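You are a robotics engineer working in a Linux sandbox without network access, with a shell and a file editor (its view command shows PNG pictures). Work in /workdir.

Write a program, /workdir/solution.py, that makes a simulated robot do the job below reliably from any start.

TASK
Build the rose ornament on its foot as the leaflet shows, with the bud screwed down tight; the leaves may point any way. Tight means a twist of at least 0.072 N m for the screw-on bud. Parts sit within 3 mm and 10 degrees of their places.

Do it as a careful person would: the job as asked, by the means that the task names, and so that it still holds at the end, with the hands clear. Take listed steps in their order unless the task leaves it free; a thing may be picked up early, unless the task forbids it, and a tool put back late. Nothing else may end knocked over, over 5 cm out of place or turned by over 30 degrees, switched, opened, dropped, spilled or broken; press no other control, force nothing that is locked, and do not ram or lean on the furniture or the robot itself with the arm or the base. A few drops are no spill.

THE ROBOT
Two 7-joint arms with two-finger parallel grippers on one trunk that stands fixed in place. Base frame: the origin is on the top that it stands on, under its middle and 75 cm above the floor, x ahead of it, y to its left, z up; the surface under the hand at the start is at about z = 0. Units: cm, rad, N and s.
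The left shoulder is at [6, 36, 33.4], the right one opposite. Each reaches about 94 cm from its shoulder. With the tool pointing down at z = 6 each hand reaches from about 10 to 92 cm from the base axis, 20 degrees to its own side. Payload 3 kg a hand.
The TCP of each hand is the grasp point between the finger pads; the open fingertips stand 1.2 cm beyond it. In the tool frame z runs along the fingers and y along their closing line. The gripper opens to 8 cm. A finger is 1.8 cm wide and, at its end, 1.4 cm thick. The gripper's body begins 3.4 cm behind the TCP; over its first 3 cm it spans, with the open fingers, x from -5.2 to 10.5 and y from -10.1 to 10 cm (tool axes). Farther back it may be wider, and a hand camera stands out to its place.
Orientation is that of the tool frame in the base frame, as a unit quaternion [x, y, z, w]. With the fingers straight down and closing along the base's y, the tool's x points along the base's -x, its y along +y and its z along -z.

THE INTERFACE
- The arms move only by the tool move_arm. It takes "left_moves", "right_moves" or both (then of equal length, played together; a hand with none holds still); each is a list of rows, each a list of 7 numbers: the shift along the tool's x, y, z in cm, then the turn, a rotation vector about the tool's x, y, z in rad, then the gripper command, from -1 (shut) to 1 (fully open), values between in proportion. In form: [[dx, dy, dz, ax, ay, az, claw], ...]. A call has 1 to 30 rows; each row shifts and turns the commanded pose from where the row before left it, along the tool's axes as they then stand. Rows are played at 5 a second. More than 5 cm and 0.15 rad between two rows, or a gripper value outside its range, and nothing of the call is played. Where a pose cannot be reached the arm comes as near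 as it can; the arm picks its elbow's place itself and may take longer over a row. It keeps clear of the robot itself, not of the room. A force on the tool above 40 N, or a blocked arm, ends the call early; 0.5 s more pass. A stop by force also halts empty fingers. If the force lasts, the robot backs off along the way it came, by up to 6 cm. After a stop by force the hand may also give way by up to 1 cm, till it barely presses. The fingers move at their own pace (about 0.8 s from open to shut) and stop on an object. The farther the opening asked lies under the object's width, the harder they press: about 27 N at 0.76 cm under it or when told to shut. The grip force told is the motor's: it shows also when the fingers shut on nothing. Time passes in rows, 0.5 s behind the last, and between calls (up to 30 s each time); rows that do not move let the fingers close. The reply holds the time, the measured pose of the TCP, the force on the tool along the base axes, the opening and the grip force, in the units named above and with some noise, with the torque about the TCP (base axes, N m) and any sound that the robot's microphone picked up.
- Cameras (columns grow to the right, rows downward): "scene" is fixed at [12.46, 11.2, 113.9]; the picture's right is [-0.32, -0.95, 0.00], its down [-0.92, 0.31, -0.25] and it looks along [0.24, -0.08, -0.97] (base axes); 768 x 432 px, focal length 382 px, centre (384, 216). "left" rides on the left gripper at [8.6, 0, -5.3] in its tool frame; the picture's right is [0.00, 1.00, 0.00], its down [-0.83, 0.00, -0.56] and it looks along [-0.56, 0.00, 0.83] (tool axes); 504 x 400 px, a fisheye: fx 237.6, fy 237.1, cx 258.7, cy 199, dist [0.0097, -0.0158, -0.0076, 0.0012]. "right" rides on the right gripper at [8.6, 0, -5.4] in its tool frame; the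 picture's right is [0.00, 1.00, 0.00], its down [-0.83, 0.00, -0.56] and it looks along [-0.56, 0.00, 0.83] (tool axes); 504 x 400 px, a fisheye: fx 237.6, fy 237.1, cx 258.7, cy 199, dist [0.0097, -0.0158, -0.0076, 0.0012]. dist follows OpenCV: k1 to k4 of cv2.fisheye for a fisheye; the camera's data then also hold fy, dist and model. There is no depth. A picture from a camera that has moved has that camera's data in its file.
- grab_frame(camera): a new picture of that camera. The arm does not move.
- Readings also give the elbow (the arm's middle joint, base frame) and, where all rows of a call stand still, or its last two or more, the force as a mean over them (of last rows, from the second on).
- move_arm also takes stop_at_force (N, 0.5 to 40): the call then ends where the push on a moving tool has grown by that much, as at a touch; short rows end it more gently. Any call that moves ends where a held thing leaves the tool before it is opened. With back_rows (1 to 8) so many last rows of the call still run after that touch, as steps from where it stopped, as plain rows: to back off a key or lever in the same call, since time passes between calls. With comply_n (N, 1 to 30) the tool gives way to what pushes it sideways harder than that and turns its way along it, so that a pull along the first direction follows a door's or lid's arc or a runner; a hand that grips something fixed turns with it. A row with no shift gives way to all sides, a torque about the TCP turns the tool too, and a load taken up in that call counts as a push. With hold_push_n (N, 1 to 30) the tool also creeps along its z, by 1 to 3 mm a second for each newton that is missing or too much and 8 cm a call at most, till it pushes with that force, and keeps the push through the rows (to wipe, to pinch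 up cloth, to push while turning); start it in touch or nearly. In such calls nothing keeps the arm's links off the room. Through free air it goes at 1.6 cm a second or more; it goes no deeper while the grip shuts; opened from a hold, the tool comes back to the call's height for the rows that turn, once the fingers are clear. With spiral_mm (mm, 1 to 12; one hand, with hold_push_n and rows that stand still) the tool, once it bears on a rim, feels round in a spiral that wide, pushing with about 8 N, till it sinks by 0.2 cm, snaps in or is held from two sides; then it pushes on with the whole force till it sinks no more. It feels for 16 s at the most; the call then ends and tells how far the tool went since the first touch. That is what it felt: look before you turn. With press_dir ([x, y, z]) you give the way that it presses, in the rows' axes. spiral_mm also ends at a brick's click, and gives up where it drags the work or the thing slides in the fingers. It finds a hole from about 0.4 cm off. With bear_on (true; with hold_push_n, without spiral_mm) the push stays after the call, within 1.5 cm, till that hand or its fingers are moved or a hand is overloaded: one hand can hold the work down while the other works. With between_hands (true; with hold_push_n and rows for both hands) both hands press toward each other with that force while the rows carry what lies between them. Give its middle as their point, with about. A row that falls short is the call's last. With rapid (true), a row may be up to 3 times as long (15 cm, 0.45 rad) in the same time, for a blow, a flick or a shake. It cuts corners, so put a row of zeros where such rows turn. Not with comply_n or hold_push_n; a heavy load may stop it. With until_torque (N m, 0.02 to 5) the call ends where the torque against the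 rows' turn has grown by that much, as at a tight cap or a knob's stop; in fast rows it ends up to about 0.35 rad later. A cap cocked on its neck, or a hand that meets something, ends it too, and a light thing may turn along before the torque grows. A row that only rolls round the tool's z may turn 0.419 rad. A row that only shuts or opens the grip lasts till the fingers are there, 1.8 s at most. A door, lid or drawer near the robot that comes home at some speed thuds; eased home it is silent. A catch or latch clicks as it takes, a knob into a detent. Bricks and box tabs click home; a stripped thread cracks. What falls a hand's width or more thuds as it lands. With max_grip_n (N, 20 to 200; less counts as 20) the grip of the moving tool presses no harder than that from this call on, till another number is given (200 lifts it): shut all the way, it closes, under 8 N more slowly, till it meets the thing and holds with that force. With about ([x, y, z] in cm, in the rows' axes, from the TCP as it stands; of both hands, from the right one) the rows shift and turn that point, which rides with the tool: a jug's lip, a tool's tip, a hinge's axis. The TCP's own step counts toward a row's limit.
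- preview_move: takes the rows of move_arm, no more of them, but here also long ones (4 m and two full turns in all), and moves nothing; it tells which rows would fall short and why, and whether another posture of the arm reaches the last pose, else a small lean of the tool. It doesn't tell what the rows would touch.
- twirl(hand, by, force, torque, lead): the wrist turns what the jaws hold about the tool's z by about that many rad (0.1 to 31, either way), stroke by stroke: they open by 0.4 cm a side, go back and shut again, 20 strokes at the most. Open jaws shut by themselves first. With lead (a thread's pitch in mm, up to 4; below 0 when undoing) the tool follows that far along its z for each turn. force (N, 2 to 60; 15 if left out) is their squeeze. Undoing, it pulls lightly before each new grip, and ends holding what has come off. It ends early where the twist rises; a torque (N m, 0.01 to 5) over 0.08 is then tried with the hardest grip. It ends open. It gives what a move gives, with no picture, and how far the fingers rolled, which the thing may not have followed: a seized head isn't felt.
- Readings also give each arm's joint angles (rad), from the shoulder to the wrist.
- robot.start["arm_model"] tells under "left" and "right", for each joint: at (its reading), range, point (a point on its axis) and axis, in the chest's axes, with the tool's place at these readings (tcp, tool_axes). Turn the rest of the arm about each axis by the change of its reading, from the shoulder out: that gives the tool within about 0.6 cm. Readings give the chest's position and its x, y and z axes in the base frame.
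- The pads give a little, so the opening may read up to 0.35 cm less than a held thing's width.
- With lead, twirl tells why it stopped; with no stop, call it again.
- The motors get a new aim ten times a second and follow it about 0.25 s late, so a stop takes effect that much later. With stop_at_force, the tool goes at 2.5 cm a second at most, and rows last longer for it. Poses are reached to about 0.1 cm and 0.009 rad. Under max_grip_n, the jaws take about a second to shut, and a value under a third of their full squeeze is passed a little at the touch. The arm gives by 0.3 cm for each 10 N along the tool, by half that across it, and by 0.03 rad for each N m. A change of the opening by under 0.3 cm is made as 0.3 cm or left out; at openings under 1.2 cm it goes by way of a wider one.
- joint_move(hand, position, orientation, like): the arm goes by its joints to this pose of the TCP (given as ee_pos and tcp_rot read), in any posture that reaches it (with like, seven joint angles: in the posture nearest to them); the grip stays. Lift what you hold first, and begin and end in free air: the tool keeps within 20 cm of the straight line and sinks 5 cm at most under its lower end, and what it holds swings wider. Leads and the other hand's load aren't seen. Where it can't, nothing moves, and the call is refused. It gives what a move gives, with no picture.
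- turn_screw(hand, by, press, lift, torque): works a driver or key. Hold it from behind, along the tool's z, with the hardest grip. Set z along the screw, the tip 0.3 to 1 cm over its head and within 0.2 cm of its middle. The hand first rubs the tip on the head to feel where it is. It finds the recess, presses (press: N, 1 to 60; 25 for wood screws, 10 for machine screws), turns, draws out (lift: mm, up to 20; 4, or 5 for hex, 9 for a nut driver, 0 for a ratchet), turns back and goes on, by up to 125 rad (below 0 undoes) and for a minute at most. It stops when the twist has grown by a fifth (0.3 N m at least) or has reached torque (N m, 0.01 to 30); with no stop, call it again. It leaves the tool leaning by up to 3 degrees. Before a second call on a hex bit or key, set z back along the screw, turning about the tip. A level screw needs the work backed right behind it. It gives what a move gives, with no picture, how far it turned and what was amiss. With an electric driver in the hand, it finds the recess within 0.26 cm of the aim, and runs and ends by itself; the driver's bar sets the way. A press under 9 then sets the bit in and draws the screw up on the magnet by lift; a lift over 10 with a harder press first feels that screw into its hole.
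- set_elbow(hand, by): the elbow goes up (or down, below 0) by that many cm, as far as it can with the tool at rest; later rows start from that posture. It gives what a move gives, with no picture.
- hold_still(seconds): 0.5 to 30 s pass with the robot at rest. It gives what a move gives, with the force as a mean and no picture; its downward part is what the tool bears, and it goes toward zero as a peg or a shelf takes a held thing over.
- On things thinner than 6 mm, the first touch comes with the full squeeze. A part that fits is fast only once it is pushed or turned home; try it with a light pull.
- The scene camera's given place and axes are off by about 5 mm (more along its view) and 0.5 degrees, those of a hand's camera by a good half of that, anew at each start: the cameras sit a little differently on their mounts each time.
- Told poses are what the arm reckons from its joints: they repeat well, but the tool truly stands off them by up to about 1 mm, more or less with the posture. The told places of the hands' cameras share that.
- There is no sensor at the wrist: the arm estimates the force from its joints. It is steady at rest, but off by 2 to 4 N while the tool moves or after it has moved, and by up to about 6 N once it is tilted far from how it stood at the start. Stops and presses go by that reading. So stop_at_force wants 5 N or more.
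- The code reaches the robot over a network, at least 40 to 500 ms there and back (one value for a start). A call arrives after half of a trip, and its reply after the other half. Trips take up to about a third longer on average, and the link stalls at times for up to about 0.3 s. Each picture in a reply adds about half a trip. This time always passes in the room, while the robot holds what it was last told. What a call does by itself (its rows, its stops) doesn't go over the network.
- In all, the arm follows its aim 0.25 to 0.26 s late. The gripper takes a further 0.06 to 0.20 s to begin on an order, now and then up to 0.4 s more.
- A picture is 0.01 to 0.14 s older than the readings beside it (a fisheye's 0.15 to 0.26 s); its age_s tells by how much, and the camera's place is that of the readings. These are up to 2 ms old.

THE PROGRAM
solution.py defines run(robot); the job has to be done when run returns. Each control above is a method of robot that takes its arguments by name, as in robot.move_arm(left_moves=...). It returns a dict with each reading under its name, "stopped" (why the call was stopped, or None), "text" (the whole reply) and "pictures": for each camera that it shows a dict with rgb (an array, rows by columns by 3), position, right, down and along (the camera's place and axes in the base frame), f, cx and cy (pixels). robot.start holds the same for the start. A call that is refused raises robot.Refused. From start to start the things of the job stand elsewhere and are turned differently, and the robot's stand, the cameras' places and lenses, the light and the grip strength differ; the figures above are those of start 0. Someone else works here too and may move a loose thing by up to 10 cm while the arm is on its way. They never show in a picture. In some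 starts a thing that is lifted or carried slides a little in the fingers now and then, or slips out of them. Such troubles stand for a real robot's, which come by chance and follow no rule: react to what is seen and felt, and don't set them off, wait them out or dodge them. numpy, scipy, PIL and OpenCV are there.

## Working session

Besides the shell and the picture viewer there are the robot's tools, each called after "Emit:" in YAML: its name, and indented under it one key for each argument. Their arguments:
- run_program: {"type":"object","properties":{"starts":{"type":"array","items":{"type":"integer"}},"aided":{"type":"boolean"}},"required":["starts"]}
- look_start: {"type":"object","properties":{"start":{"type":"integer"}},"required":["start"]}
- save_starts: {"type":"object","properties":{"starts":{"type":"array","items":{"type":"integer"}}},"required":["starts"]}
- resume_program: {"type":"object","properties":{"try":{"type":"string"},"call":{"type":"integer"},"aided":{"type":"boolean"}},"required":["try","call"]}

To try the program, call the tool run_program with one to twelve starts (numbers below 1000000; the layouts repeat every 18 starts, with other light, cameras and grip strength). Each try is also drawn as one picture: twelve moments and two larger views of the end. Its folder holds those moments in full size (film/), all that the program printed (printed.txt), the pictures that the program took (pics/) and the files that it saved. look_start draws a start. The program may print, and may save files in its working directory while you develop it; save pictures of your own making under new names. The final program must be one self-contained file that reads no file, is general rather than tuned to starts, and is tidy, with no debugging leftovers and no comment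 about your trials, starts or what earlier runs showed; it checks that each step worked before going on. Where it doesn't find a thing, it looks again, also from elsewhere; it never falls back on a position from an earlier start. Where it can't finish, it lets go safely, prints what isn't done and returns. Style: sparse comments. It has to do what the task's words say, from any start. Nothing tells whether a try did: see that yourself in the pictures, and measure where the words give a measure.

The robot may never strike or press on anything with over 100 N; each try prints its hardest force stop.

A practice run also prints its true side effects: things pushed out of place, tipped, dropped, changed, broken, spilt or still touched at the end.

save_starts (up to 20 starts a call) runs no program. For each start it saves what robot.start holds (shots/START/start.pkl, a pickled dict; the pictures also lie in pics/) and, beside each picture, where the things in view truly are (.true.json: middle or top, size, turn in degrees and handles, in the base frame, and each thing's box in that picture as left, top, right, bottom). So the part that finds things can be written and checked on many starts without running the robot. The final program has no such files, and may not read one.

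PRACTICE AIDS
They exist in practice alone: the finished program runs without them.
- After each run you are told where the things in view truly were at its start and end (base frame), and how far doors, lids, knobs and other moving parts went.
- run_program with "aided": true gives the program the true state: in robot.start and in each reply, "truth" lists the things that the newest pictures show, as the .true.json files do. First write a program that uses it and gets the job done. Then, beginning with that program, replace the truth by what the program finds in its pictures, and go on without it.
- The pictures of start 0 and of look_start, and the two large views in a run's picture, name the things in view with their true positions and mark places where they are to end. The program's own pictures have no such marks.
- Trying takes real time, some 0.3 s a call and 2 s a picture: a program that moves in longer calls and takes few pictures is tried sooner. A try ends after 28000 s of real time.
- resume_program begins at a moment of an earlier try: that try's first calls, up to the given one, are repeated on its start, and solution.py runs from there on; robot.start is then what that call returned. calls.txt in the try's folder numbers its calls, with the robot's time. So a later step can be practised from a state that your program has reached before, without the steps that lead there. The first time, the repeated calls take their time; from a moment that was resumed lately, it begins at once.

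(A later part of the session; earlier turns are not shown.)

```bash
cd /workdir; cat src/h_survey.py src/i_grasp.py
```

```text
CELL = 0.4


def lying_ways(name):
    """The ways in which a part may rest on the table: for each, how usual it is and its turns about the vertical."""
    fold = SHAPES[name].fold
    about_axis = np.arange(0, 2 * math.pi / fold, (24 if name in WALLS else 12) * DEG) if fold else [0.0]
    round_table = np.arange(0, 2 * math.pi if fold else math.pi, 18 * DEG)
    ways = [(0.0, 0, about_axis)]
    if name in WALLS:
        ways += [(0.1, 65, round_table), (0.1, 180, about_axis)]
    elif name == "leaf collar":
        ways += [(0.02, 90, round_table), (0.06, 180, about_axis)]
    elif name == "sepal star":
        ways += [(0.06, 180, about_axis)]
    elif name != "foot":
        ways += [(0.0, 90, round_table)]
    return [(odd, [rot(yaw * Z) @ rot(tilt * DEG * X) for yaw in yaws]) for odd, tilt, yaws in ways]


def middle_of(name, T):
    return apply(T, [SHAPES[name].middle])[0]


def best_rest(name, T, views, reaches, hiding=()):
    """Settles a part from each of the turns about the vertical that look alike from afar."""
    shape, lying = SHAPES[name], abs(T[2, 2]) < 0.7
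    yaws = (-24, 0, 24) if name in WALLS else (0, 45, 90, 135) if lying and name == "short sleeve" else (0,)
    starts = [nudged(T, shape.middle, np.array([0, 0, 0, 0, 0, yaw * DEG])) for yaw in yaws]
    return max((settle(shape, start, views, reaches, hiding) for start in starts), key=first)


class Survey:
    """What a set of views from above tells about the things on the table."""

    def __init__(self, views):
        self.views = views
        self.cells = lattice((-4, 74), (-70, 70), (0.2, 7.4), CELL)
        colours = ("green", "pink", "white", "wood")
        votes = np.zeros(self.cells.shape[:3] + (4,), np.float32)
        for view in views:
            masks = np.stack([view.mask(colour) for colour in colours], -1) * view.open_pixels()[..., None]
            votes += sample(masks, view.project(self.cells))
        doubt = votes.sum(-1) * 0.25 + votes[..., 3] * 1.5 + 0.25
        self.hull = {colour: votes[..., i] / (0.75 * votes[..., i] + doubt) for i, colour in enumerate(colours[:3])}

    def guesses(self, name):
        """Poses in which the part would fill cells of its colour and have none round it."""
        shape = SHAPES[name]
        hull = np.pad(self.hull[KINDS.get(shape.colour, shape.colour)], ((22, 22), (22, 22), (0, 16)))
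        near = np.argwhere(ndimage.maximum_filter(hull.max(2), 3) > 0.55)
        near = near[((near >= 22) & (near < np.array(hull.shape[:2]) - 22)).all(1)]
        if not len(near):
            return []
        strides = np.array([hull.shape[1] * hull.shape[2], hull.shape[2], 1])
        around = lattice((-8.4, 8.5), (-8.4, 8.5), (0, 0.1), CELL).reshape(-1, 3)
        found = []
        for odd, turns in lying_ways(name):
            scores, poses = [], []
            for turn in turns:
                T = pose(turn, -turn @ shape.middle)
                T[2, 3] += 0.6 * (name != "foot") - apply(T, shape.cloud)[:, 2].min()
                cloud = apply(T, shape.cloud)
                apart, nearest = cKDTree(cloud[:, :2]).query(around[:, :2])
                ring = (around + cloud[nearest] * Z)[(apart > 0.7) & (apart < 1.2)]
                means = []
                for points in (cloud, ring):
                    points = points[::1 + len(points) // 70]
                    offsets = np.round((points - 0.2 * Z) / CELL).astype(int) @ strides
                    means.append(hull.ravel()[(near @ strides[:2])[:, None] + offsets].mean(1))
                scores.append(means[0] - means[1] - odd)
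                poses.append(T)
            scores, places = np.array(scores), self.cells[near[:, 0] - 22, near[:, 1] - 22, 0] * [1, 1, 0]
            for _ in range(3):
                i, k = np.unravel_index(scores.argmax(), scores.shape)
                found.append((scores[i, k], odd, shifted(poses[i], places[k])))
                scores[:, np.linalg.norm(places - places[k], axis=1) < 3] = -1
        top = max(score for score, _, _ in found)
        return [guess for guess in found if guess[0] > max(0.3, top - 0.25)]

    def nearest_views(self, point, count=4):
        seeing = [view for view in self.views if view.sees(point[None], 0.5)[0]]
        return sorted(seeing, key=lambda view: np.linalg.norm(view.eye - point))[:count * (len(seeing) > 1)]

    def find(self, names, hiding, refuted):
        """For each named part that is seen, the poses that it may have there, the likeliest first."""
        ranked = []
        for name in names:
            for _, odd, T in self.guesses(name):
                score, T = best_rest(name, T, self.nearest_views(middle_of(name, T)), (5, 3, 2, 2), hiding)
                doubts = sum(n == name and np.linalg.norm(place - middle_of(name, T)) < 1.5 for n, place in refuted)
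                ranked.append((score - odd / 2 - 0.1 * doubts, name, odd, T))
        places, found = {}, {}
        for score, name, odd, T in sorted(ranked, key=first, reverse=True):
            middle = middle_of(name, T)
            owner = [n for n, place in places.items() if np.linalg.norm(place - middle) < 2.2]
            if score > 0.56 and name not in places and not owner:
                places[name], found[name] = middle, [(odd, T)]
            elif owner == [name]:
                found[name].append((odd, T))
        return found

    def uneven(self):
        """Places where the table's top is not plain: the edges of boards, and whatever lies there."""
        places = lattice((20, 68), (-58, 59), (0.4, 0.5), 1.0)[:, :, 0]
        flat = places.reshape(-1, 3)
        seen = np.ma.masked_array([sample(tints(view.rgb) - view.table_tint, view.project(flat)) for view in self.views])
        seen[~np.array([view.sees(flat, 0.5) for view in self.views])] = np.ma.masked
        tint = np.ma.median(seen, 0).filled(9).reshape(places.shape[:2] + (2,))
        return places[(ndimage.morphological_gradient(tint, (3, 3, 1)).max(-1) > 0.06) | (tint[..., 0] > 8)]

    def clutter(self, known):
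        """Points in whatever stands on the table, apart from the known points."""
        cells = lattice((-6, 84), (-78, 78), (1.5, 34), 1.0)
        free, hidden = np.zeros((2,) + cells.shape[:3], np.float32)
        for view in self.views:
            grey = np.log(view.smooth.sum(-1) + 60)
            plain = cv2.morphologyEx(grey, cv2.MORPH_GRADIENT, np.ones((3, 3))) < 0.15
            table = cv2.erode((plain & (view.mask("wood") > 0.5)).astype(np.float32), np.ones((5, 5)))
            room = view.open_pixels()
            votes = sample(np.stack([table * room, (1 - view.covered_by(known)) * room], -1), view.project(cells))
            free += votes[..., 0]
            hidden += votes[..., 1]
        unexplained = (hidden > 1.5) | (cKDTree(known).query(cells, distance_upper_bound=4)[0] > 4)
        filled = (free < 0.5) & unexplained
        return cells[ndimage.binary_dilation(np.logical_and.accumulate(filled, axis=2), iterations=2, mask=filled)]


DOWN = np.diag([-1.0, 1, -1])
# The hand behind its fingers, as boxes in the tool's axes: palm, the box on its back, camera, bracket and wrist.
HAND = np.array([[[-2.1, -10.3, -7], [2.1, 10.3, -3.6]], [[-3.1, -10.2, -12], [3.1, 10.2, -6]],
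                 [[-5.4, -2, -8.5], [-2, 2, -4.5]], [[7.2, -1.9, -8.4], [11.1, 1.9, -4.8]],
                 [[2, -1, -10], [8, 1, -6.3]], [[-6, -9, -16], [6, 9, -11]], [[-5, -5, -26], [5, 5, -13]]])
ROUNDING = np.array([0.1, 0.1, 0.1, 0.1, 1.1, 2, 0.2, 1, 0.5, 2, 4], np.float32)

# The tool's pose in the part's axes, the opening before, the reading when shut, how much speaks against it,
# and how the part's axes change as it is taken.
Grasp = namedtuple("Grasp", "kind tool opening width cost sweep", defaults=[np.eye(4)])


def hand_gaps(tool, opening, points):
    """The gaps between the hand and those of the points that are near it."""
    low, high = np.concatenate([finger_boxes(opening)[::2], HAND]).transpose(1, 0, 2)[..., None].astype(np.float32)
    local = ((points - tool[:3, 3]) @ tool[:3, :3]).astype(np.float32)
    local[:, 1] = np.abs(local[:, 1])
    local = local[((local > (-9, -1, -27)) & (local < (14, 13.5, 4))).all(1)].T
    outside = np.maximum(np.maximum(low - local, local - high) + ROUNDING[:, None, None], 0)
    return (np.sqrt((outside ** 2).sum(1)) - ROUNDING[:, None]).min(0)


def hand_gap(tools, opening, points):
    """The least gap between the hand at each of the poses and the points."""
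    return np.reshape([hand_gaps(tool, opening, points).min(initial=3) for tool in tools.reshape(-1, 4, 4)], tools.shape[:-2])


def crowding(tools, opening, solids, clutter):
    """What speaks against the hand passing the poses. Clutter is seen too large, so its rim may be entered."""
    room, inside = 3, 0
    for tool in tools:
        room = hand_gaps(tool, opening, solids).min(initial=room)
        if room < 0.2 or (inside := max(inside, np.maximum(0, 0.5 - hand_gaps(tool, opening, clutter)).sum())) > 25:
            return np.inf
    return max(0, 1.5 - room) ** 2 + 0.1 * (3 - room) ** 2 + math.sqrt(inside)


def hand_bottom(tools, opening):
    boxes = np.concatenate([finger_boxes(opening), HAND])
    up = tools[..., None, 2, :3]
    return tools[..., 2, 3] + np.minimum(boxes[:, 0] * up, boxes[:, 1] * up).sum(-1).min(-1)


def round_grasps(ways, turns, opening, width):
    """Grasps across a round body; each way is a height, the tool's tilt from the body's axis, and a cost."""
    return [Grasp((height, tilt), pose(rot(turn * DEG * Z) @ DOWN @ rot(tilt * DEG * Y), height * Z), opening, width, cost)
            for height, tilt, cost in ways for turn in turns]


def petal_pinches(name, lean, phase):
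    (radius, height), _ = wall(WALLS[name], 0.88)
    z = np.array([-math.sin(lean * DEG), 0, -math.cos(lean * DEG)])
    grasps = []
    for side, (swing, back, cost) in itertools.product((1, -1), ((0, 0.7, 0), (18, 0.85, 1), (-18, 0.85, 1))):
        tool = pose(frame(z, side * X) @ rot(swing * DEG * Y), (radius, 0, height) - back * z)
        grasps += [Grasp((side, swing), pose(rot((phase + k * FIFTH) * Z)) @ tool, 1.7, 0.45, cost) for k in range(5)]
    return grasps


def blade_pinches():
    """Grasps from the edge on one of the collar's leaves, for a collar that lies on its side."""
    grasps = []
    for edge, side, turn in itertools.product((1, -1), (1, -1), (0, math.pi)):
        tool = pose(frame(edge * Y, side * np.array([-0.06, 0, 1])), (4.4, -0.3 * edge, 1.76))
        grasps.append(Grasp((edge, side), pose(rot(turn * Z)) @ tool, 2.2, 0.25, 1))
    return grasps


def sepal_wedges():
    """Grasps with one finger on a sepal's tip and the other between the two sepals opposite."""
    grasps = []
    for side, tilt, k in itertools.product((1, -1), (0, 20, -20), range(5)):
        tool = pose(frame(-Z, side * X) @ rot(tilt * DEG * Y), (0.66, 0, 1.6))
        tool = shifted(tool, 0.45 * math.tan(tilt * DEG) * side * Y)
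        grasps.append(Grasp((side, tilt), pose(rot((k + 0.5) * FIFTH * Z)) @ tool, 8.0, 6.45, abs(tilt) / 15))
    return grasps


def sweeps(name, T, count=50000):
    """Rough grasps of a round part at T, askew and off its middle, which the jaws set right. The plainest come first."""
    shape, width, lying = SHAPES[name], GRASPS[name][0].width, abs(T[2, 2]) < 0.7
    middle, axis = middle_of(name, T), T[:3, 2]
    skew, roll, pitch, along, aside = np.random.default_rng(0).uniform(-1, 1, (5, count)) * np.array(
        [[0.6 if lying else math.pi], [0.25 if lying else 0.42], [1.1], [lying * (shape.middle[2] - 1) * 0.7], [3.5 - width / 2]])
    yaw = math.atan2(axis[1], axis[0]) + skew + math.pi * np.arange(count)
    turns = rot(yaw[:, None] * Z) @ DOWN @ rot(roll[:, None] * X) @ rot(pitch[:, None] * Y)
    costs = 1 + 0.4 * abs(aside) * (1 + abs(along)) + 2 * abs(roll) + 1.5 * lying * abs(skew)
    for i in costs.argsort():
        y = turns[i, :, 1]
        by = aside[i] * unit(y * [1, 1, 0])
        tool = pose(turns[i], middle + by + along[i] * axis + (not lying) * (shape.middle[2] - 0.4) * Z)
        swept = pose(frame(axis - (axis @ y) * y, T[:3, 1]), middle + by) @ pose(None, -shape.middle)
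        opening = width + 1.2 + 2 * abs(aside[i]) + 2 * abs(axis @ y)
        if opening < 8.2:
            yield Grasp("sweep", inv(T) @ tool, min(opening, 8), width, costs[i], inv(T) @ swept)


def touches(count=30000):
    """Poses of the open hand with the lowest corner of one fingertip at the origin. The most upright come first."""
    rng = np.random.default_rng(0)
    yaw, roll, pitch = rng.uniform((0, 0.17, 0.2), (math.pi, 1.1, 0.85), (count, 3)).T * rng.choice((1, -1), (3, count))
    turns = rot(yaw[:, None] * Z) @ DOWN @ rot(roll[:, None] * X) @ rot(pitch[:, None] * Y)
    turns = turns[turns[:, 2, 2].argsort()]
    corners = 1.2 * Z - [0.9, 5.45, 0] * np.sign(turns[:, 2])
    return np.array([pose(turn, -turn @ corner) for turn, corner in zip(turns, corners) if turn[2, 2] < -0.43])


ROUND = range(0, 360, 15)
GRASPS = {
    "long sleeve": round_grasps([(3.1, 0, 0.3), (3.0, 25, 0.2), (3.0, 38, 0.1), (2.9, 50, 0), (2.6, 70, 0), (2.4, 90, 0),
                                 (3.0, -25, 0.4), (2.6, -50, 0.4)], ROUND, 3.8, 2.2)
    + round_grasps([(3.85, 58, 0.8), (3.95, -39, 0.8)], range(0, 360, 6), 3.4, 2.2),
    "leaf collar": round_grasps([(1.5, 0, 0.1), (1.6, 25, 0.1), (2.1, 42, 0.6), (1.6, -25, 0.3)], (0, 180), 4.0, 2.45)
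    + round_grasps([(1.6, 0, 0.3), (1.9, 25, 0.5), (2.0, 45, 0.6), (1.9, -25, 0.6)], (-15, 15, 165, 195), 4.0, 2.45)
    + round_grasps([(1.8, 0, 0.9), (2.1, 25, 1), (2.0, 45, 1), (2.1, -25, 1)], (-28, 28, 152, 208), 3.8, 2.45)
    + blade_pinches(),
    "short sleeve": round_grasps([(2.0, 0, 0.1), (1.9, 25, 0.1), (2.0, 38, 0.1), (1.9, 50, 0.1), (1.5, 70, 0), (1.3, 90, 0),
                                  (1.9, -25, 0.3), (1.5, -50, 0.4)], ROUND, 3.8, 2.2)
    + round_grasps([(2.4, 58, 0.7), (2.4, -33, 0.7)], range(0, 360, 6), 3.4, 2.2),
    "sepal star": sepal_wedges(),
    "large cup": petal_pinches("large cup", 31, 0),
    "medium cup": petal_pinches("medium cup", 22, FIFTH / 2),
    "small cup": petal_pinches("small cup", 12, 0),
    "bud": round_grasps([(4.6, 0, 0), (4.6, 25, 0), (4.2, 50, 0), (4.2, 60, 0.1), (4.5, 70, 0), (4.6, -25, 0),
                         (4.6, -45, 0.5), (3.2, 90, 0), (3.2, -90, 0), (3.2, -70, 0.2), (2.8, 110, 0.2), (2.4, 130, 0.5)],
                        ROUND, 5.0, 3.1)
    + [Grasp("ends", pose(frame(-heading(turn * DEG), side * Z), 3.14 * Z), 7.8, 6.15, 0.8)
       for turn in (0, 25, -25, 50, -50) for side in (1, -1)],
}


def plain_grasps(name):
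    """A part's grasps; a sleeve may be taken end for end."""
    flip = pose(rot(math.pi * X), 2 * SHAPES[name].middle)
    return GRASPS[name] + [grasp._replace(tool=flip @ grasp.tool, sweep=flip) for grasp in GRASPS[name] if "sleeve" in name]
```

```bash
cd /workdir; cat src/j_table.py
```

```text
# Where the left camera surveys from and what it looks at; the right one mirrors that.
LOOKOUTS = np.array([[[40, 8, 40], [36, 16, 0]], [[28, 14, 42], [32, 24, 0]], [[42, 40, 40], [36, 32, 0]],
                     [[32, 56, 44], [32, 48, 0]]], float)


class Table:
    """What is known of the table, and the ways of looking at it."""

    def __init__(self, rig):
        self.rig = rig
        self.foot, self.built, self.loose, self.refuted = None, {}, {}, []
        self.clutter = lattice((14, 80), (-78, 78), (22, 23), 2).reshape(-1, 3)
        self.uneven, self.surveys, self.surveyed, self.bud_axis = None, 0, set(), np.zeros(3)
        self.refresh()

    def ornament(self):
        if self.foot is None:
            return []
        parts = [(SHAPES[name], self.foot @ offset) for name, offset in self.built.items()]
        return [(SHAPES["foot"], self.foot), (SHAPES["stem"], self.foot)] + parts

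    def bodies(self, without=None):
        return self.ornament() + [(SHAPES[name], ways[0][1]) for name, ways in self.loose.items() if name != without]

    def points(self, without=None):
        return np.concatenate([np.zeros((0, 3))] + [apply(T, shape.cloud) for shape, T in self.bodies(without)])

    def solids(self, without):
        """Points on the other parts, and on the bounds within which the robot lets no hand come."""
        bound = (PEDESTAL - 0.1) * np.array([heading(a) for a in np.arange(-1.6, 1.6, 0.08)]) + np.arange(1, 24)[:, None, None] * Z
        bounds = [bound.reshape(-1, 3) + arm.shoulder * [1, 1, 0] for arm in self.rig.arms.values()]
        return np.concatenate([self.points(without)[::2], *bounds])

    def around(self, name, T):
        """The solids and the clutter near a part."""
        return [points[np.linalg.norm(points - T[:3, 3], axis=1) < 42] for points in (self.solids(name), self.clutter)]

    def refresh(self):
        self.rig.obstacles = cKDTree(np.concatenate([self.clutter, self.points()]))

    def on_axis(self, z):
        return self.foot[:3, 3] * [1, 1, 0] + z * Z

    def top(self):
        return max(apply(T, shape.points)[:, 2].max() for shape, T in self.ornament())

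    def from_stem(self, name, T):
        return (middle_of(name, T) - self.foot[:3, 3]) * [1, 1, 0]

    def free_places(self, without):
        """A few places on the table with room round them, well away from the foot, each after its cost."""
        places = lattice((32, 56), (-44, 45), (0, 1), 2).reshape(-1, 3)
        room = cKDTree(np.concatenate([self.clutter, self.points(without)])[:, :2]).query(places[:, :2])[0]
        plain = cKDTree(self.uneven[:, :2]).query(places[:, :2])[0]
        worth = np.minimum(room, 14) + 2 * np.minimum(plain, 6) - 0.1 * np.abs(places[:, 0] - 42)
        cramped = (room < SHAPES[without].radius + 1.5) | (plain < 3.5)
        worth[cramped | (np.linalg.norm(places - self.on_axis(0), axis=1) < 22)] = 0
        chosen = []
        while worth.max() > 0 and len(chosen) < 3:
            place = places[worth.argmax()]
            chosen.append((0.25 * (26 - worth.max()), place))
            worth[np.linalg.norm(places - place, axis=1) < 12] = 0
        return chosen

    def survey(self):
        """Looks over the whole table with both hands, from a little elsewhere each time."""
        rig, views = self.rig, []
        wander = 6 * heading(2.4 * self.surveys) * (self.surveys > 0)
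        for hand in HANDS:
            rig.use(hand)
            rig.jaws(hand, 8)
            own = []
            for eye, target in (LOOKOUTS + wander) * [1, rig.arms[hand].side, 1]:
                q, found = rig.arms[hand].postures([rig.aim(hand, target, eye, X)])
                if found[0] and rig.clearance(hand, q)[0] > 0 and rig.reach(hand, q[0]):
                    own.append(rig.look(hand))
            if rig.table_tint[hand] is None:
                own.append(rig.view(hand, rig.robot.start))
                rig.calibrate(hand, own)
            views += own
        self.surveys += 1
        survey = Survey(views)
        self.find_foot(survey)
        wanted = [name for name in SEAT if name not in self.built]
        self.loose = survey.find(wanted, self.ornament(), self.refuted)
        self.surveyed = set(self.loose)
        clutter = survey.clutter(self.points()[::3])
        bases = np.array([arm.shoulder[:2] for arm in rig.arms.values()])
        self.clutter = clutter[np.linalg.norm(clutter[:, None, :2] - bases, axis=-1).min(1) > 11]
        self.uneven = survey.uneven()
        self.refresh()
        self.measure_foot()

    def fit_ornament(self, T, views, reaches, spread=SLIDING, hiding=()):
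        riders = [(SHAPES[name], offset) for name, offset in self.built.items() if name != "leaf collar"]
        if "leaf collar" in self.built:
            hiding = [*hiding, (SHAPES["leaf collar"], T @ self.built["leaf collar"])]
        return fit(SHAPES["foot"], T, views, reaches, spread, hiding, [(SHAPES["stem"], np.eye(4))] + riders)

    def find_foot(self, survey):
        starts = [pose(None, T[:3, 3] * [1, 1, 0]) for _, _, T in survey.guesses("foot")]
        if self.foot is not None:
            starts = [self.foot] + [pose(self.foot[:3, :3], T[:3, 3]) for T in starts]
        fits = [self.fit_ornament(T, survey.nearest_views(T[:3, 3]), (5, 3, 2)) for T in starts]
        T, score = max(fits, key=itemgetter(1), default=(None, 0))
        if score < 0.45:
            raise Trouble("the foot is not to be seen")
        self.foot = T

    def measure_foot(self):
        """The stem's place and turn, from three sides."""
        views = []
        for _ in range(3):
            views.append(self.glance(self.on_axis(15.5), (15, 19, 24), (32, 45), apart=views))
        T, score = self.fit_ornament(self.foot, views, (10, 6, 3, 2))
        if "sepal star" in self.built:
            starts = [T @ pose(rot(yaw * Z)) for yaw in np.arange(-3, 3) * FIFTH / 6]
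            T, score = max((self.fit_ornament(U, views, (6, 3, 2), FLAT) for U in starts), key=itemgetter(1))
        else:
            bare = SEAT[next(name for name in SEAT if name not in self.built)] + 1.5
            turn = wrap(stem_yaw(views, T[:3, 3] * [1, 1, 0], max(bare, 7)) - yaw_of(T), FIFTH)
            T, score = self.fit_ornament(T @ pose(rot(turn * Z)), views, (3, 2, 2))
        if score < 0.38:
            raise Trouble("the foot is not where it was seen")
        self.foot = pose(rot(yaw_of(T) * Z), T[:3, 3] * [1, 1, 0])
        self.refresh()

    def foot_shift(self, view, hiding=()):
        """How far the view shows the ornament off its place, or None if it is not about there."""
        T, score = self.fit_ornament(self.foot, [view], (7, 4, 3, 2), hiding=hiding)
        shift = (T[:3, 3] - self.foot[:3, 3]) * [1, 1, 0]
        return shift if score > 0.45 and np.linalg.norm(shift) < 0.8 else None

    def track_foot(self, view, hiding=()):
        shift = self.foot_shift(view, hiding)
        if shift is None:
            raise Trouble("the foot has been moved")
        self.foot = shifted(self.foot, shift * np.interp(np.linalg.norm(shift), (0.35, 0.55), (0.3, 0.8)))

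    def lookout(self, target, distances, elevations, apart, bearing):
        """The best place for a camera: its cost, the hand and the posture."""
        rig = self.rig
        ways = list(itertools.product(distances, elevations, np.arange(0, 360, 20) * DEG, (1, -1)))
        eyes = np.array([target + d * (math.cos(e * DEG) * heading(a) + math.sin(e * DEG) * Z) for d, e, a, _ in ways])
        far, _, side, upright = np.array(ways).T
        cost = 0.12 * (far - far.min()) + 0.5 * (upright < 0)
        cost += 0.15 * np.maximum(0, self.top() + 5 - eyes[:, 2]) * (np.linalg.norm(eyes - self.on_axis(18), axis=1) < 25)
        for view in apart:
            taken = math.atan2(*(view.eye - target)[1::-1])
            cost += 3 * np.maximum(0, 1.5 - np.abs(wrap(side - taken)))
        if bearing is not None:
            cost += 3 * wrap(side - bearing) ** 2
        sight = target + unit(eyes - target)[:, None] * np.arange(7, 15)[:, None]
        cost += 4 * (rig.obstacles.query(sight, distance_upper_bound=3)[0].min(1) < 1.5)
        options = []
        for hand in HANDS:
            q, found = rig.arms[hand].postures([rig.aim(hand, target, eye, up * Z) for eye, up in zip(eyes, upright)])
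            total = np.where(found, cost + rig.effort(hand, q, 1.2) + 0.4 * rig.resting(hand), np.inf)
            options.append((total.min(), hand, q[total.argmin()]))
        return min(options, key=first)

    def glance(self, target, distances, elevations, apart=(), bearing=None):
        """A close view of the target: from another side than the given views, or from near the given bearing."""
        for ways in [(distances, elevations)] * 2 + [((20, 26, 34), (35, 50, 65, 80))] * 3:
            cost, hand, q = self.lookout(target, *ways, apart, bearing)
            if np.isfinite(cost):
                self.rig.use(hand)
                if self.rig.reach(hand, q):
                    return self.rig.look(hand)
        raise Trouble("there is no place to look from")

    def inspect(self, name):
        """A loose part's pose, from two close views. A round one that lies has its x pointing up."""
        for _ in range(2):
            if name not in self.loose:
                self.survey()
        if name not in self.loose:
            raise Trouble("the %s is not to be seen" % name)
        T = self.loose[name][0][1]
        target, views = middle_of(name, T), []
        self.refuted.append((name, target))
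        for end in (1, -1):
            if name == "bud" and abs(T[2, 2]) < 0.7:
                views.append(self.glance(target, (19, 23, 27), (38, 48), bearing=math.atan2(end * T[1, 2], end * T[0, 2])))
            else:
                views.append(self.glance(target, (18, 23), (52, 68), apart=views))
        hiding = self.bodies(without=name)
        fits = [(odd, *best_rest(name, T, views, (10, 6, 3, 2, 2), hiding)) for odd, T in self.loose[name]]
        _, score, T = max(fits, key=lambda entry: entry[1] - entry[0] / 2)
        if score < 0.6:
            del self.loose[name]
            raise Trouble("the %s is not where it was seen" % name)
        self.refuted.pop()
        if name == "bud" and right_way(T, views) + 0.03 * T[:3, 2] @ self.bud_axis < 0:
            T = fit(SHAPES[name], end_for_end(T), views, (5, 3, 2, 2), RESTING, hiding)[0]
        if SHAPES[name].fold == 0 and abs(T[2, 2]) < 0.7:
            T = pose(frame(T[:3, 2], np.cross(T[:3, 2], Z)), T[:3, 3])
        self.loose[name] = [(0, T)]
        self.refresh()
        return T

    def confirm(self, name, T, view):
        """A part's pose, from the view of the hand that is about to take it."""
        hiding = self.bodies(without=name)
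        U, score = fit(SHAPES[name], T, [view], (8, 5, 3, 2, 2), RESTING, hiding)
        if score < 0.5 or gap(T, U)[0] > 0.7:
            raise Trouble("the %s has been moved" % name)
        if name == "bud":
            self.bud_axis = -U[:3, 2] * (right_way(U, [view]) < 0)
            if self.bud_axis.any():
                raise Trouble("the bud lies the other way round")
        return U

    def on_stem(self, name, T):
        """Looks for a part that was let go on the stem at T. It counts as built if it is down, else as loose."""
        shape, offset, views = SHAPES[name], inv(self.foot) @ T, []
        yaws = (0, -20, 20, -45, 45, 90) if name == "leaf collar" else (0,)
        seats = (SEAT[name], STUD) if name == "bud" else (SEAT[name],)
        self.loose[name] = [(0, T)]
        self.refresh()
        for heights in (seats, seats, np.arange(SEAT[name], STEM_TOP + 0.5, 0.7)):
            views.append(self.glance(middle_of(name, T), (20, 24, 28), (30, 42), apart=views))
            if (shift := self.foot_shift(views[-1], [(shape, T)])) is not None:
                views[-1].T = shifted(views[-1].T, -shift)
            starts = [at_height(self.foot @ offset @ pose(rot(yaw * DEG * Z)), z) for yaw in yaws for z in heights]
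            U, score = max((fit(shape, start, views, (8, 5, 3, 2, 2), THREADED, self.ornament()) for start in starts),
                           key=itemgetter(1))
            if score > 0.6 and seats[0] - 0.25 < U[2, 3] < seats[-1] + 0.25:
                self.built[name] = at_height(inv(self.foot) @ U, np.clip(U[2, 3], seats[0], seats[-1]))
                break
        self.loose[name] = [(0, U)]
        if name in self.built or score < 0.6:
            del self.loose[name]
        self.refresh()
        return name in self.built
```

```bash
cd /workdir; sed -n 1,260p src/k_job.py
```

```text
Pick = namedtuple("Pick", "hand grasp posture lift")
NEAR, CRAMPED = 3.5, 4
# A bud that lies nearer than this to the stem would be hemmed in by the leaves and petals.
HEMMED = 17.5


class Job:
    """Builds the rose, part by part."""

    def __init__(self, robot):
        self.rig = Rig(robot)
        self.table = Table(self.rig)
        self.way_out = dict.fromkeys(HANDS, ())
        self.held = None
        self.failed, self.put = [], {}
        self.early_shifts, self.tight = 0, False

    def go(self, hand, *way, **options):
        rig = self.rig
        if not rig.line(hand, *way, **options) and (rig.reading["stopped"] or not rig.line(hand, way[-1], **options)):
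            raise Trouble("the %s hand did not get there: %s" % (hand, rig.reading["stopped"] or "it fell short"))

    def feel(self, hand, goal, step=0.3):
        """Goes gently toward the goal until something is in the way. Returns how much was left to go."""
        left = gap(self.rig.tool(hand), goal)[0]
        for _ in range(4):
            self.rig.line(hand, goal, step=step, stop_at_force=6)
            before, left = left, gap(self.rig.tool(hand), goal)[0]
            if not self.rig.reading["stopped"] or left < 0.15 or before - left < 0.2:
                break
        return left

    def leave(self, hand):
        way, self.way_out[hand] = self.way_out[hand], ()
        if len(way):
            self.go(hand, *way)

    def placings(self, name, G, opening):
        """For each turn on the stem: the part's pose at height zero, and how far down the hand can take it."""
        table = self.table
        yaws = np.arange(5) * FIFTH if SHAPES[name].fold == 5 else np.arange(0, 360, 20) * DEG
        seats = np.array([table.foot @ pose(rot(yaw * Z)) for yaw in yaws])
        if name in WALLS:
            return seats, np.full(len(seats), SEAT[name] + 0.1)
        heights = np.array([19, 18, 16.8]) if name == "bud" else np.append(np.arange(18, SEAT[name] + 0.3, -0.6), SEAT[name] + 0.1)
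        tools = np.array([at_height(seats, z) @ G for z in heights])
        clear = (hand_gap(tools, opening, table.solids(name)) > 0.25) & (hand_bottom(tools, opening) > 2)
        count = np.logical_and.accumulate(clear, 0).sum(0)
        lowest = np.append(np.inf, heights)[count]
        good = lowest <= (heights[-1] if name == "bud" else SHOULDER - 1.2)
        return seats[good], lowest[good]

    def over(self, seats, G):
        """The tool's poses with the part just over the ornament, and a little off from there."""
        above = at_height(seats, self.table.top() + 1.5) @ G
        return above, shifted(backed(above, 4), 2.5 * Z)

    def plan_place(self, hand, name, G, placings):
        """The easiest of the placings: its cost, the posture to begin in, the part's pose and its lowest height."""
        rig, (seats, lowest) = self.rig, placings
        if not len(seats):
            return np.inf, None, None, None
        above, ready = self.over(seats, G)
        down = at_height(seats, lowest) @ G
        q, found = rig.arms[hand].postures(ready)
        passed, good = rig.follow(hand, q, [above, (above + down) / 2, down])
        cost = rig.effort(hand, q) + rig.arms[hand].strain(passed[:, -1]) + 0.05 * (lowest - SEAT[name])
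        cost[~(found & good) | (rig.clearance(hand, passed[:, -1], True, True) < 0.5)] = np.inf
        i = cost.argmin()
        return cost[i], q[i], seats[i], lowest[i]

    def roomy(self, name, T, grasps, around):
        """Those of the grasps of the part at T that the hand has room for, each after its cost."""
        floor, lying = BOARD * (apply(T, SHAPES[name].points)[:, 2].min() > 0.5), abs(T[2, 2]) < 0.7
        for grasp in grasps:
            tool = T @ grasp.tool
            back = max(0, floor + 0.3 - hand_bottom(tool, grasp.opening)) / max(-tool[2, 2], 0.01)
            if tool[2, 2] > -0.45 or back > (0.75 if grasp.width > 1 else 0.3):
                continue
            tool = backed(tool, back)
            cost = crowding([backed(tool, by) for by in (0, NEAR / 2, NEAR)], grasp.opening, *around)
            if np.isfinite(cost):
                cost += grasp.cost + 0.5 * back + self.mistrust(tool) + abs(tool[2, 1]) * (grasp.width > 1) * lying
                yield cost, grasp._replace(tool=inv(T) @ tool)

    def mistrust(self, tool):
        return sum(2 for failed in self.failed if np.all(np.less(gap(failed, tool), (1.5, 0.3))))

    def lifts(self, T):
        """The ways up from a part, as shifts: straight, higher than the ornament, or away from an arm's base."""
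        up, high = (max(2, z - T[2, 3]) * Z for z in (11, self.table.top() + 4))
        if T[2, 3] > 6:
            return [high]
        away = min((T[:3, 3] - arm.shoulder for arm in self.rig.arms.values()), key=np.linalg.norm) * [1, 1, 0]
        asides = [9 * rot(turn * Z) @ unit(away) for turn in (0, 0.9, -0.9) if np.linalg.norm(away) < 28]
        return [up, high] + [up + aside for aside in asides]

    def reachings(self, T, options, around):
        """Which arm can carry out each option: a cost, a grasp and three poses to pass. The easiest come first."""
        if not options:
            return []
        rig, picks = self.rig, {}
        near, tools, ends = np.swapaxes([way for _, _, way in options], 0, 1)
        for lift, hand in itertools.product(self.lifts(T), HANDS):
            arm, hover = rig.arms[hand], shifted(near, lift)
            q, found = arm.postures(hover)
            passed, good = rig.follow(hand, q, [(hover + near) / 2, near, tools, ends, shifted(ends, lift)])
            room = np.min([rig.clearance(hand, passed[:, k], True, True) for k in (0, 2, 3)], 0)
            effort = rig.effort(hand, q) + arm.strain(passed[:, 2]) + 0.04 * np.linalg.norm(lift)
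            for i in np.flatnonzero(found & good & (room > 0.3) & np.isfinite(effort)):
                (cost, grasp, _), known = options[i], picks.get((hand, i), (np.inf,))
                if cost + effort[i] < known[0]:
                    way = np.array([shifted(P, share * lift) for P in (near[i], ends[i]) for share in (0.3, 0.65, 1)])
                    cost += effort[i] + 0.5 * crowding(way, grasp.opening, *around)
                    picks[hand, i] = min(known, (cost, Pick(hand, grasp, q[i], lift)), key=first)
        return sorted((pick for pick in picks.values() if np.isfinite(pick[0])), key=first)

    def pickings(self, name, T, grasps, most=None):
        """The ways to take the part at T, as (cost, pick); the easiest come first."""
        around = self.table.around(name, T)
        options = [(cost, grasp, [backed(T @ grasp.tool, NEAR), T @ grasp.tool, shifted(T @ grasp.tool, 1.5 * Z)])
                   for cost, grasp in itertools.islice(self.roomy(name, T, grasps, around), most)]
        return self.reachings(T, options, around)

    def fingertips(self, point, around):
        """Poses of the open hand with a fingertip at the point, each after its cost."""
        tools = shifted(touches(), point)
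        for tool in tools[hand_bottom(tools, 8) > BOARD + 0.3]:
            if np.isfinite(cost := crowding([tool], 8, *around)):
                yield cost + self.mistrust(tool), tool

    def plan_drag(self, name, T):
        """A fingertip's place, behind a part that lies or on one that stands; its kind is the shift to where there is room."""
        solids, clutter = around = self.table.around(name, T)
        cloud, middle, lying = apply(T, SHAPES[name].cloud), middle_of(name, T) * [1, 1, 0], abs(T[2, 2]) < 0.7
        others, floor, shifts = cKDTree(np.concatenate(around)[:, :2]), cloud[:, 2].min(), []
        for far, turn in itertools.product((4.5, 9)[:1 + (floor > 0.5)], range(0, 360, 20)):
            by = far * heading(turn * DEG)
            rooms = others.query((middle + np.linspace(0, 1, 8)[:, None] * by)[:, :2])[0]
            if rooms.min() > 1.5 and rooms[-1] > rooms[0] - 0.5:
                cost = min((cost for cost, _ in self.roomy(name, shifted(T, by), plain_grasps(name), around)), default=6)
                shifts.append((cost - 0.3 * rooms[-1] + 0.1 * far + 2 * lying * abs(unit(by) @ T[:3, 2]), by))
        # A fingertip may come twice as deep into the clutter's rim as a grasp.
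        around, options, tips = (solids, clutter[::2]), [], None
        for cost, by in sorted(shifts, key=first)[:6]:
            if lying:
                ahead, aside = ((cloud - middle) @ way for way in (unit(by), np.cross(Z, unit(by))))
                point, spared = middle + (ahead[abs(aside) < 1.2].min() - 0.8) * unit(by) + (max(floor, 0.4) + 0.9) * Z, cloud
            else:
                central = np.linalg.norm(cloud[:, :2] - middle[:2], axis=1) < 1.7
                point, spared = middle + cloud[central, 2].max() * Z, cloud[~central]
            if lying or tips is None:
                tips = list(itertools.islice(self.fingertips(point, (np.concatenate([solids, spared]), around[1])), 150))
            for room, tool in tips:
                way = np.array([shifted(tool, 3 * Z), tool, shifted(tool, by / 2), shifted(tool, by)])
                if np.isfinite(total := cost + room + crowding(way, 8, *around) + crowding(way[:1], 8, cloud, cloud[:0])):
                    options.append((total, Grasp(by, inv(T) @ tool, 8, 8, 0), way[[0, 1, 3]]))
        picks = self.reachings(T, options, around)
        if not picks:
            raise Trouble("there is no way to get at the %s" % name)
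        return picks[0][1]

    def plan_pick(self, name, T):
        """The easiest grasp with which the part can also be put on the stem, after its cost."""
        nominal = {grasp.kind: grasp for grasp in GRASPS[name]}
        placings, costs, best = {}, {}, (np.inf, None)
        picks = self.pickings(name, T, plain_grasps(name))
        for cost, pick in picks:
            if cost >= min(best[0], picks[0][0] + CRAMPED):
                break
            grasp = nominal[pick.grasp.kind]
            if grasp.kind not in placings:
                placings[grasp.kind] = self.placings(name, grasp.tool, grasp.opening)
            key = pick.hand, grasp.kind
            if key not in costs:
                costs[key] = self.plan_place(pick.hand, name, grasp.tool, placings[grasp.kind])[0]
            if cost + costs[key] < best[0]:
                best = cost + costs[key], pick
        return best

    def plan_shift(self, name, T):
        """A grasp, and the posture and pose in which it lays the part down where it is easy to take."""
        rig, table, shape = self.rig, self.table, SHAPES[name]
        picks = self.pickings(name, T, plain_grasps(name))
        if shape.fold == 0 and (not picks or picks[0][0] > CRAMPED):
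            picks += self.pickings(name, T, sweeps(name, T), 80)
        if not picks:
            return ()
        attitudes = [levelled(shape, T, 0)] + [np.eye(4)] * int(name != "bud" and T[2, 2] < 0.7)
        rests, worth = [], []
        for (cost, place), U, yaw in itertools.product(table.free_places(name), attitudes, range(0, 360, 45)):
            rests.append(pose(rot(yaw * DEG * Z), place) @ shifted(U, middle_of(name, U) * [-1, -1, 0]))
            worth.append(cost + self.plan_pick(name, rests[-1])[0])
        # A pose from which the part can't be put on is worth as much as it shortens the way to one from which it can.
        worth = [min(cost + (U is not V) * (5 + 3 * gap(U, V)[1]) for cost, V in zip(worth, rests)) for U in rests]
        points, best = np.concatenate([table.solids(name), table.clutter]), (np.inf,)
        for cost, pick in sorted(picks, key=first)[:24]:
            if cost + min(worth, default=np.inf) >= best[0]:
                break
            tools, opening = np.array(rests) @ inv(pick.grasp.sweep) @ pick.grasp.tool, pick.grasp.opening
            fall = np.maximum(0, 0.15 - hand_bottom(tools, opening))
            q, found = rig.arms[pick.hand].postures(at_height(tools, 15))
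            passed, good = rig.follow(pick.hand, q, [at_height(tools, 9), tools])
            good &= found & (fall < 0.6) & (hand_gap(tools, opening, points) > 1)
            good &= rig.clearance(pick.hand, passed[:, -1], True, True) > 0.3
            total = np.where(good, cost + np.array(worth) + 3 * fall + rig.effort(pick.hand, q), np.inf)
            i = total.argmin()
            best = min(best, (total[i], pick, q[i], shifted(rests[i], fall[i] * Z)), key=first)
        return best[1:]

    def take(self, name, T, pick):
        """Grips the part and lifts it. Returns the tool's pose in the part's axes."""
        rig, table, shape = self.rig, self.table, SHAPES[name]
        hand, grasp = pick.hand, pick.grasp
        rig.use(hand)
        rig.travel(hand, pick.posture)
        rig.jaws(hand, grasp.opening)
        self.way_out[hand] = [rig.tool(hand)]
        if self.feel(hand, backed(T @ grasp.tool, NEAR), 0.5) > 0.5:
            self.failed.append(T @ grasp.tool)
            raise Trouble("something is in the way to the %s" % name)
        U = table.confirm(name, T, rig.look(hand))
        goal = U @ grasp.tool
        self.failed.append(goal)
        self.way_out[hand] = [backed(goal, NEAR), *self.way_out[hand]]
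        self.go(hand, backed(goal, NEAR - 0.5))
        if self.feel(hand, goal) > 0.7:
            raise Trouble("the fingers can't get round the %s" % name)
        self.held = hand, name, rig.tool(hand), grasp.opening
        width = rig.jaws(hand, 0, max_grip_n=20)
        if rig.reading["stopped"] or abs(width - grasp.width) > 0.6:
            self.let_go()
            raise Trouble("the fingers missed the %s" % name)
        tool = rig.tool(hand)
        G = inv(U @ grasp.sweep) @ tool
        del table.loose[name]
        table.refresh()
        rig.load[hand] = apply(inv(G), shape.cloud[::1 + len(shape.cloud) // 60])
        away = table.from_stem(name, U)
        far = np.linalg.norm(away)
        lifted = shifted(tool, 1.5 * Z + max(0, 7.5 + shape.radius - far) * (far > 3) * unit(away))
        self.way_out[hand] = [shifted(lifted, pick.lift)]
        self.go(hand, shifted(tool, 1.5 * Z), lifted, step=0.5)
        self.go(hand, self.way_out[hand].pop(), step=2)
        self.failed.pop()
        return self.in_hand(hand, name, G, rig.look(hand))

    def in_hand(self, hand, name, G, view):
        """How the part now sits in the hand."""
        score, T = between_fingers(SHAPES[name], view.tool @ inv(G), view)
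        if score < 0.55:
            raise Trouble("the %s does not sit in the hand as it should" % name)
        return inv(T) @ view.tool

    def let_go(self, opening=None):
        hand, _, _, wide = self.held
        self.rig.jaws(hand, opening or wide)
        self.held = self.rig.load[hand] = None
```

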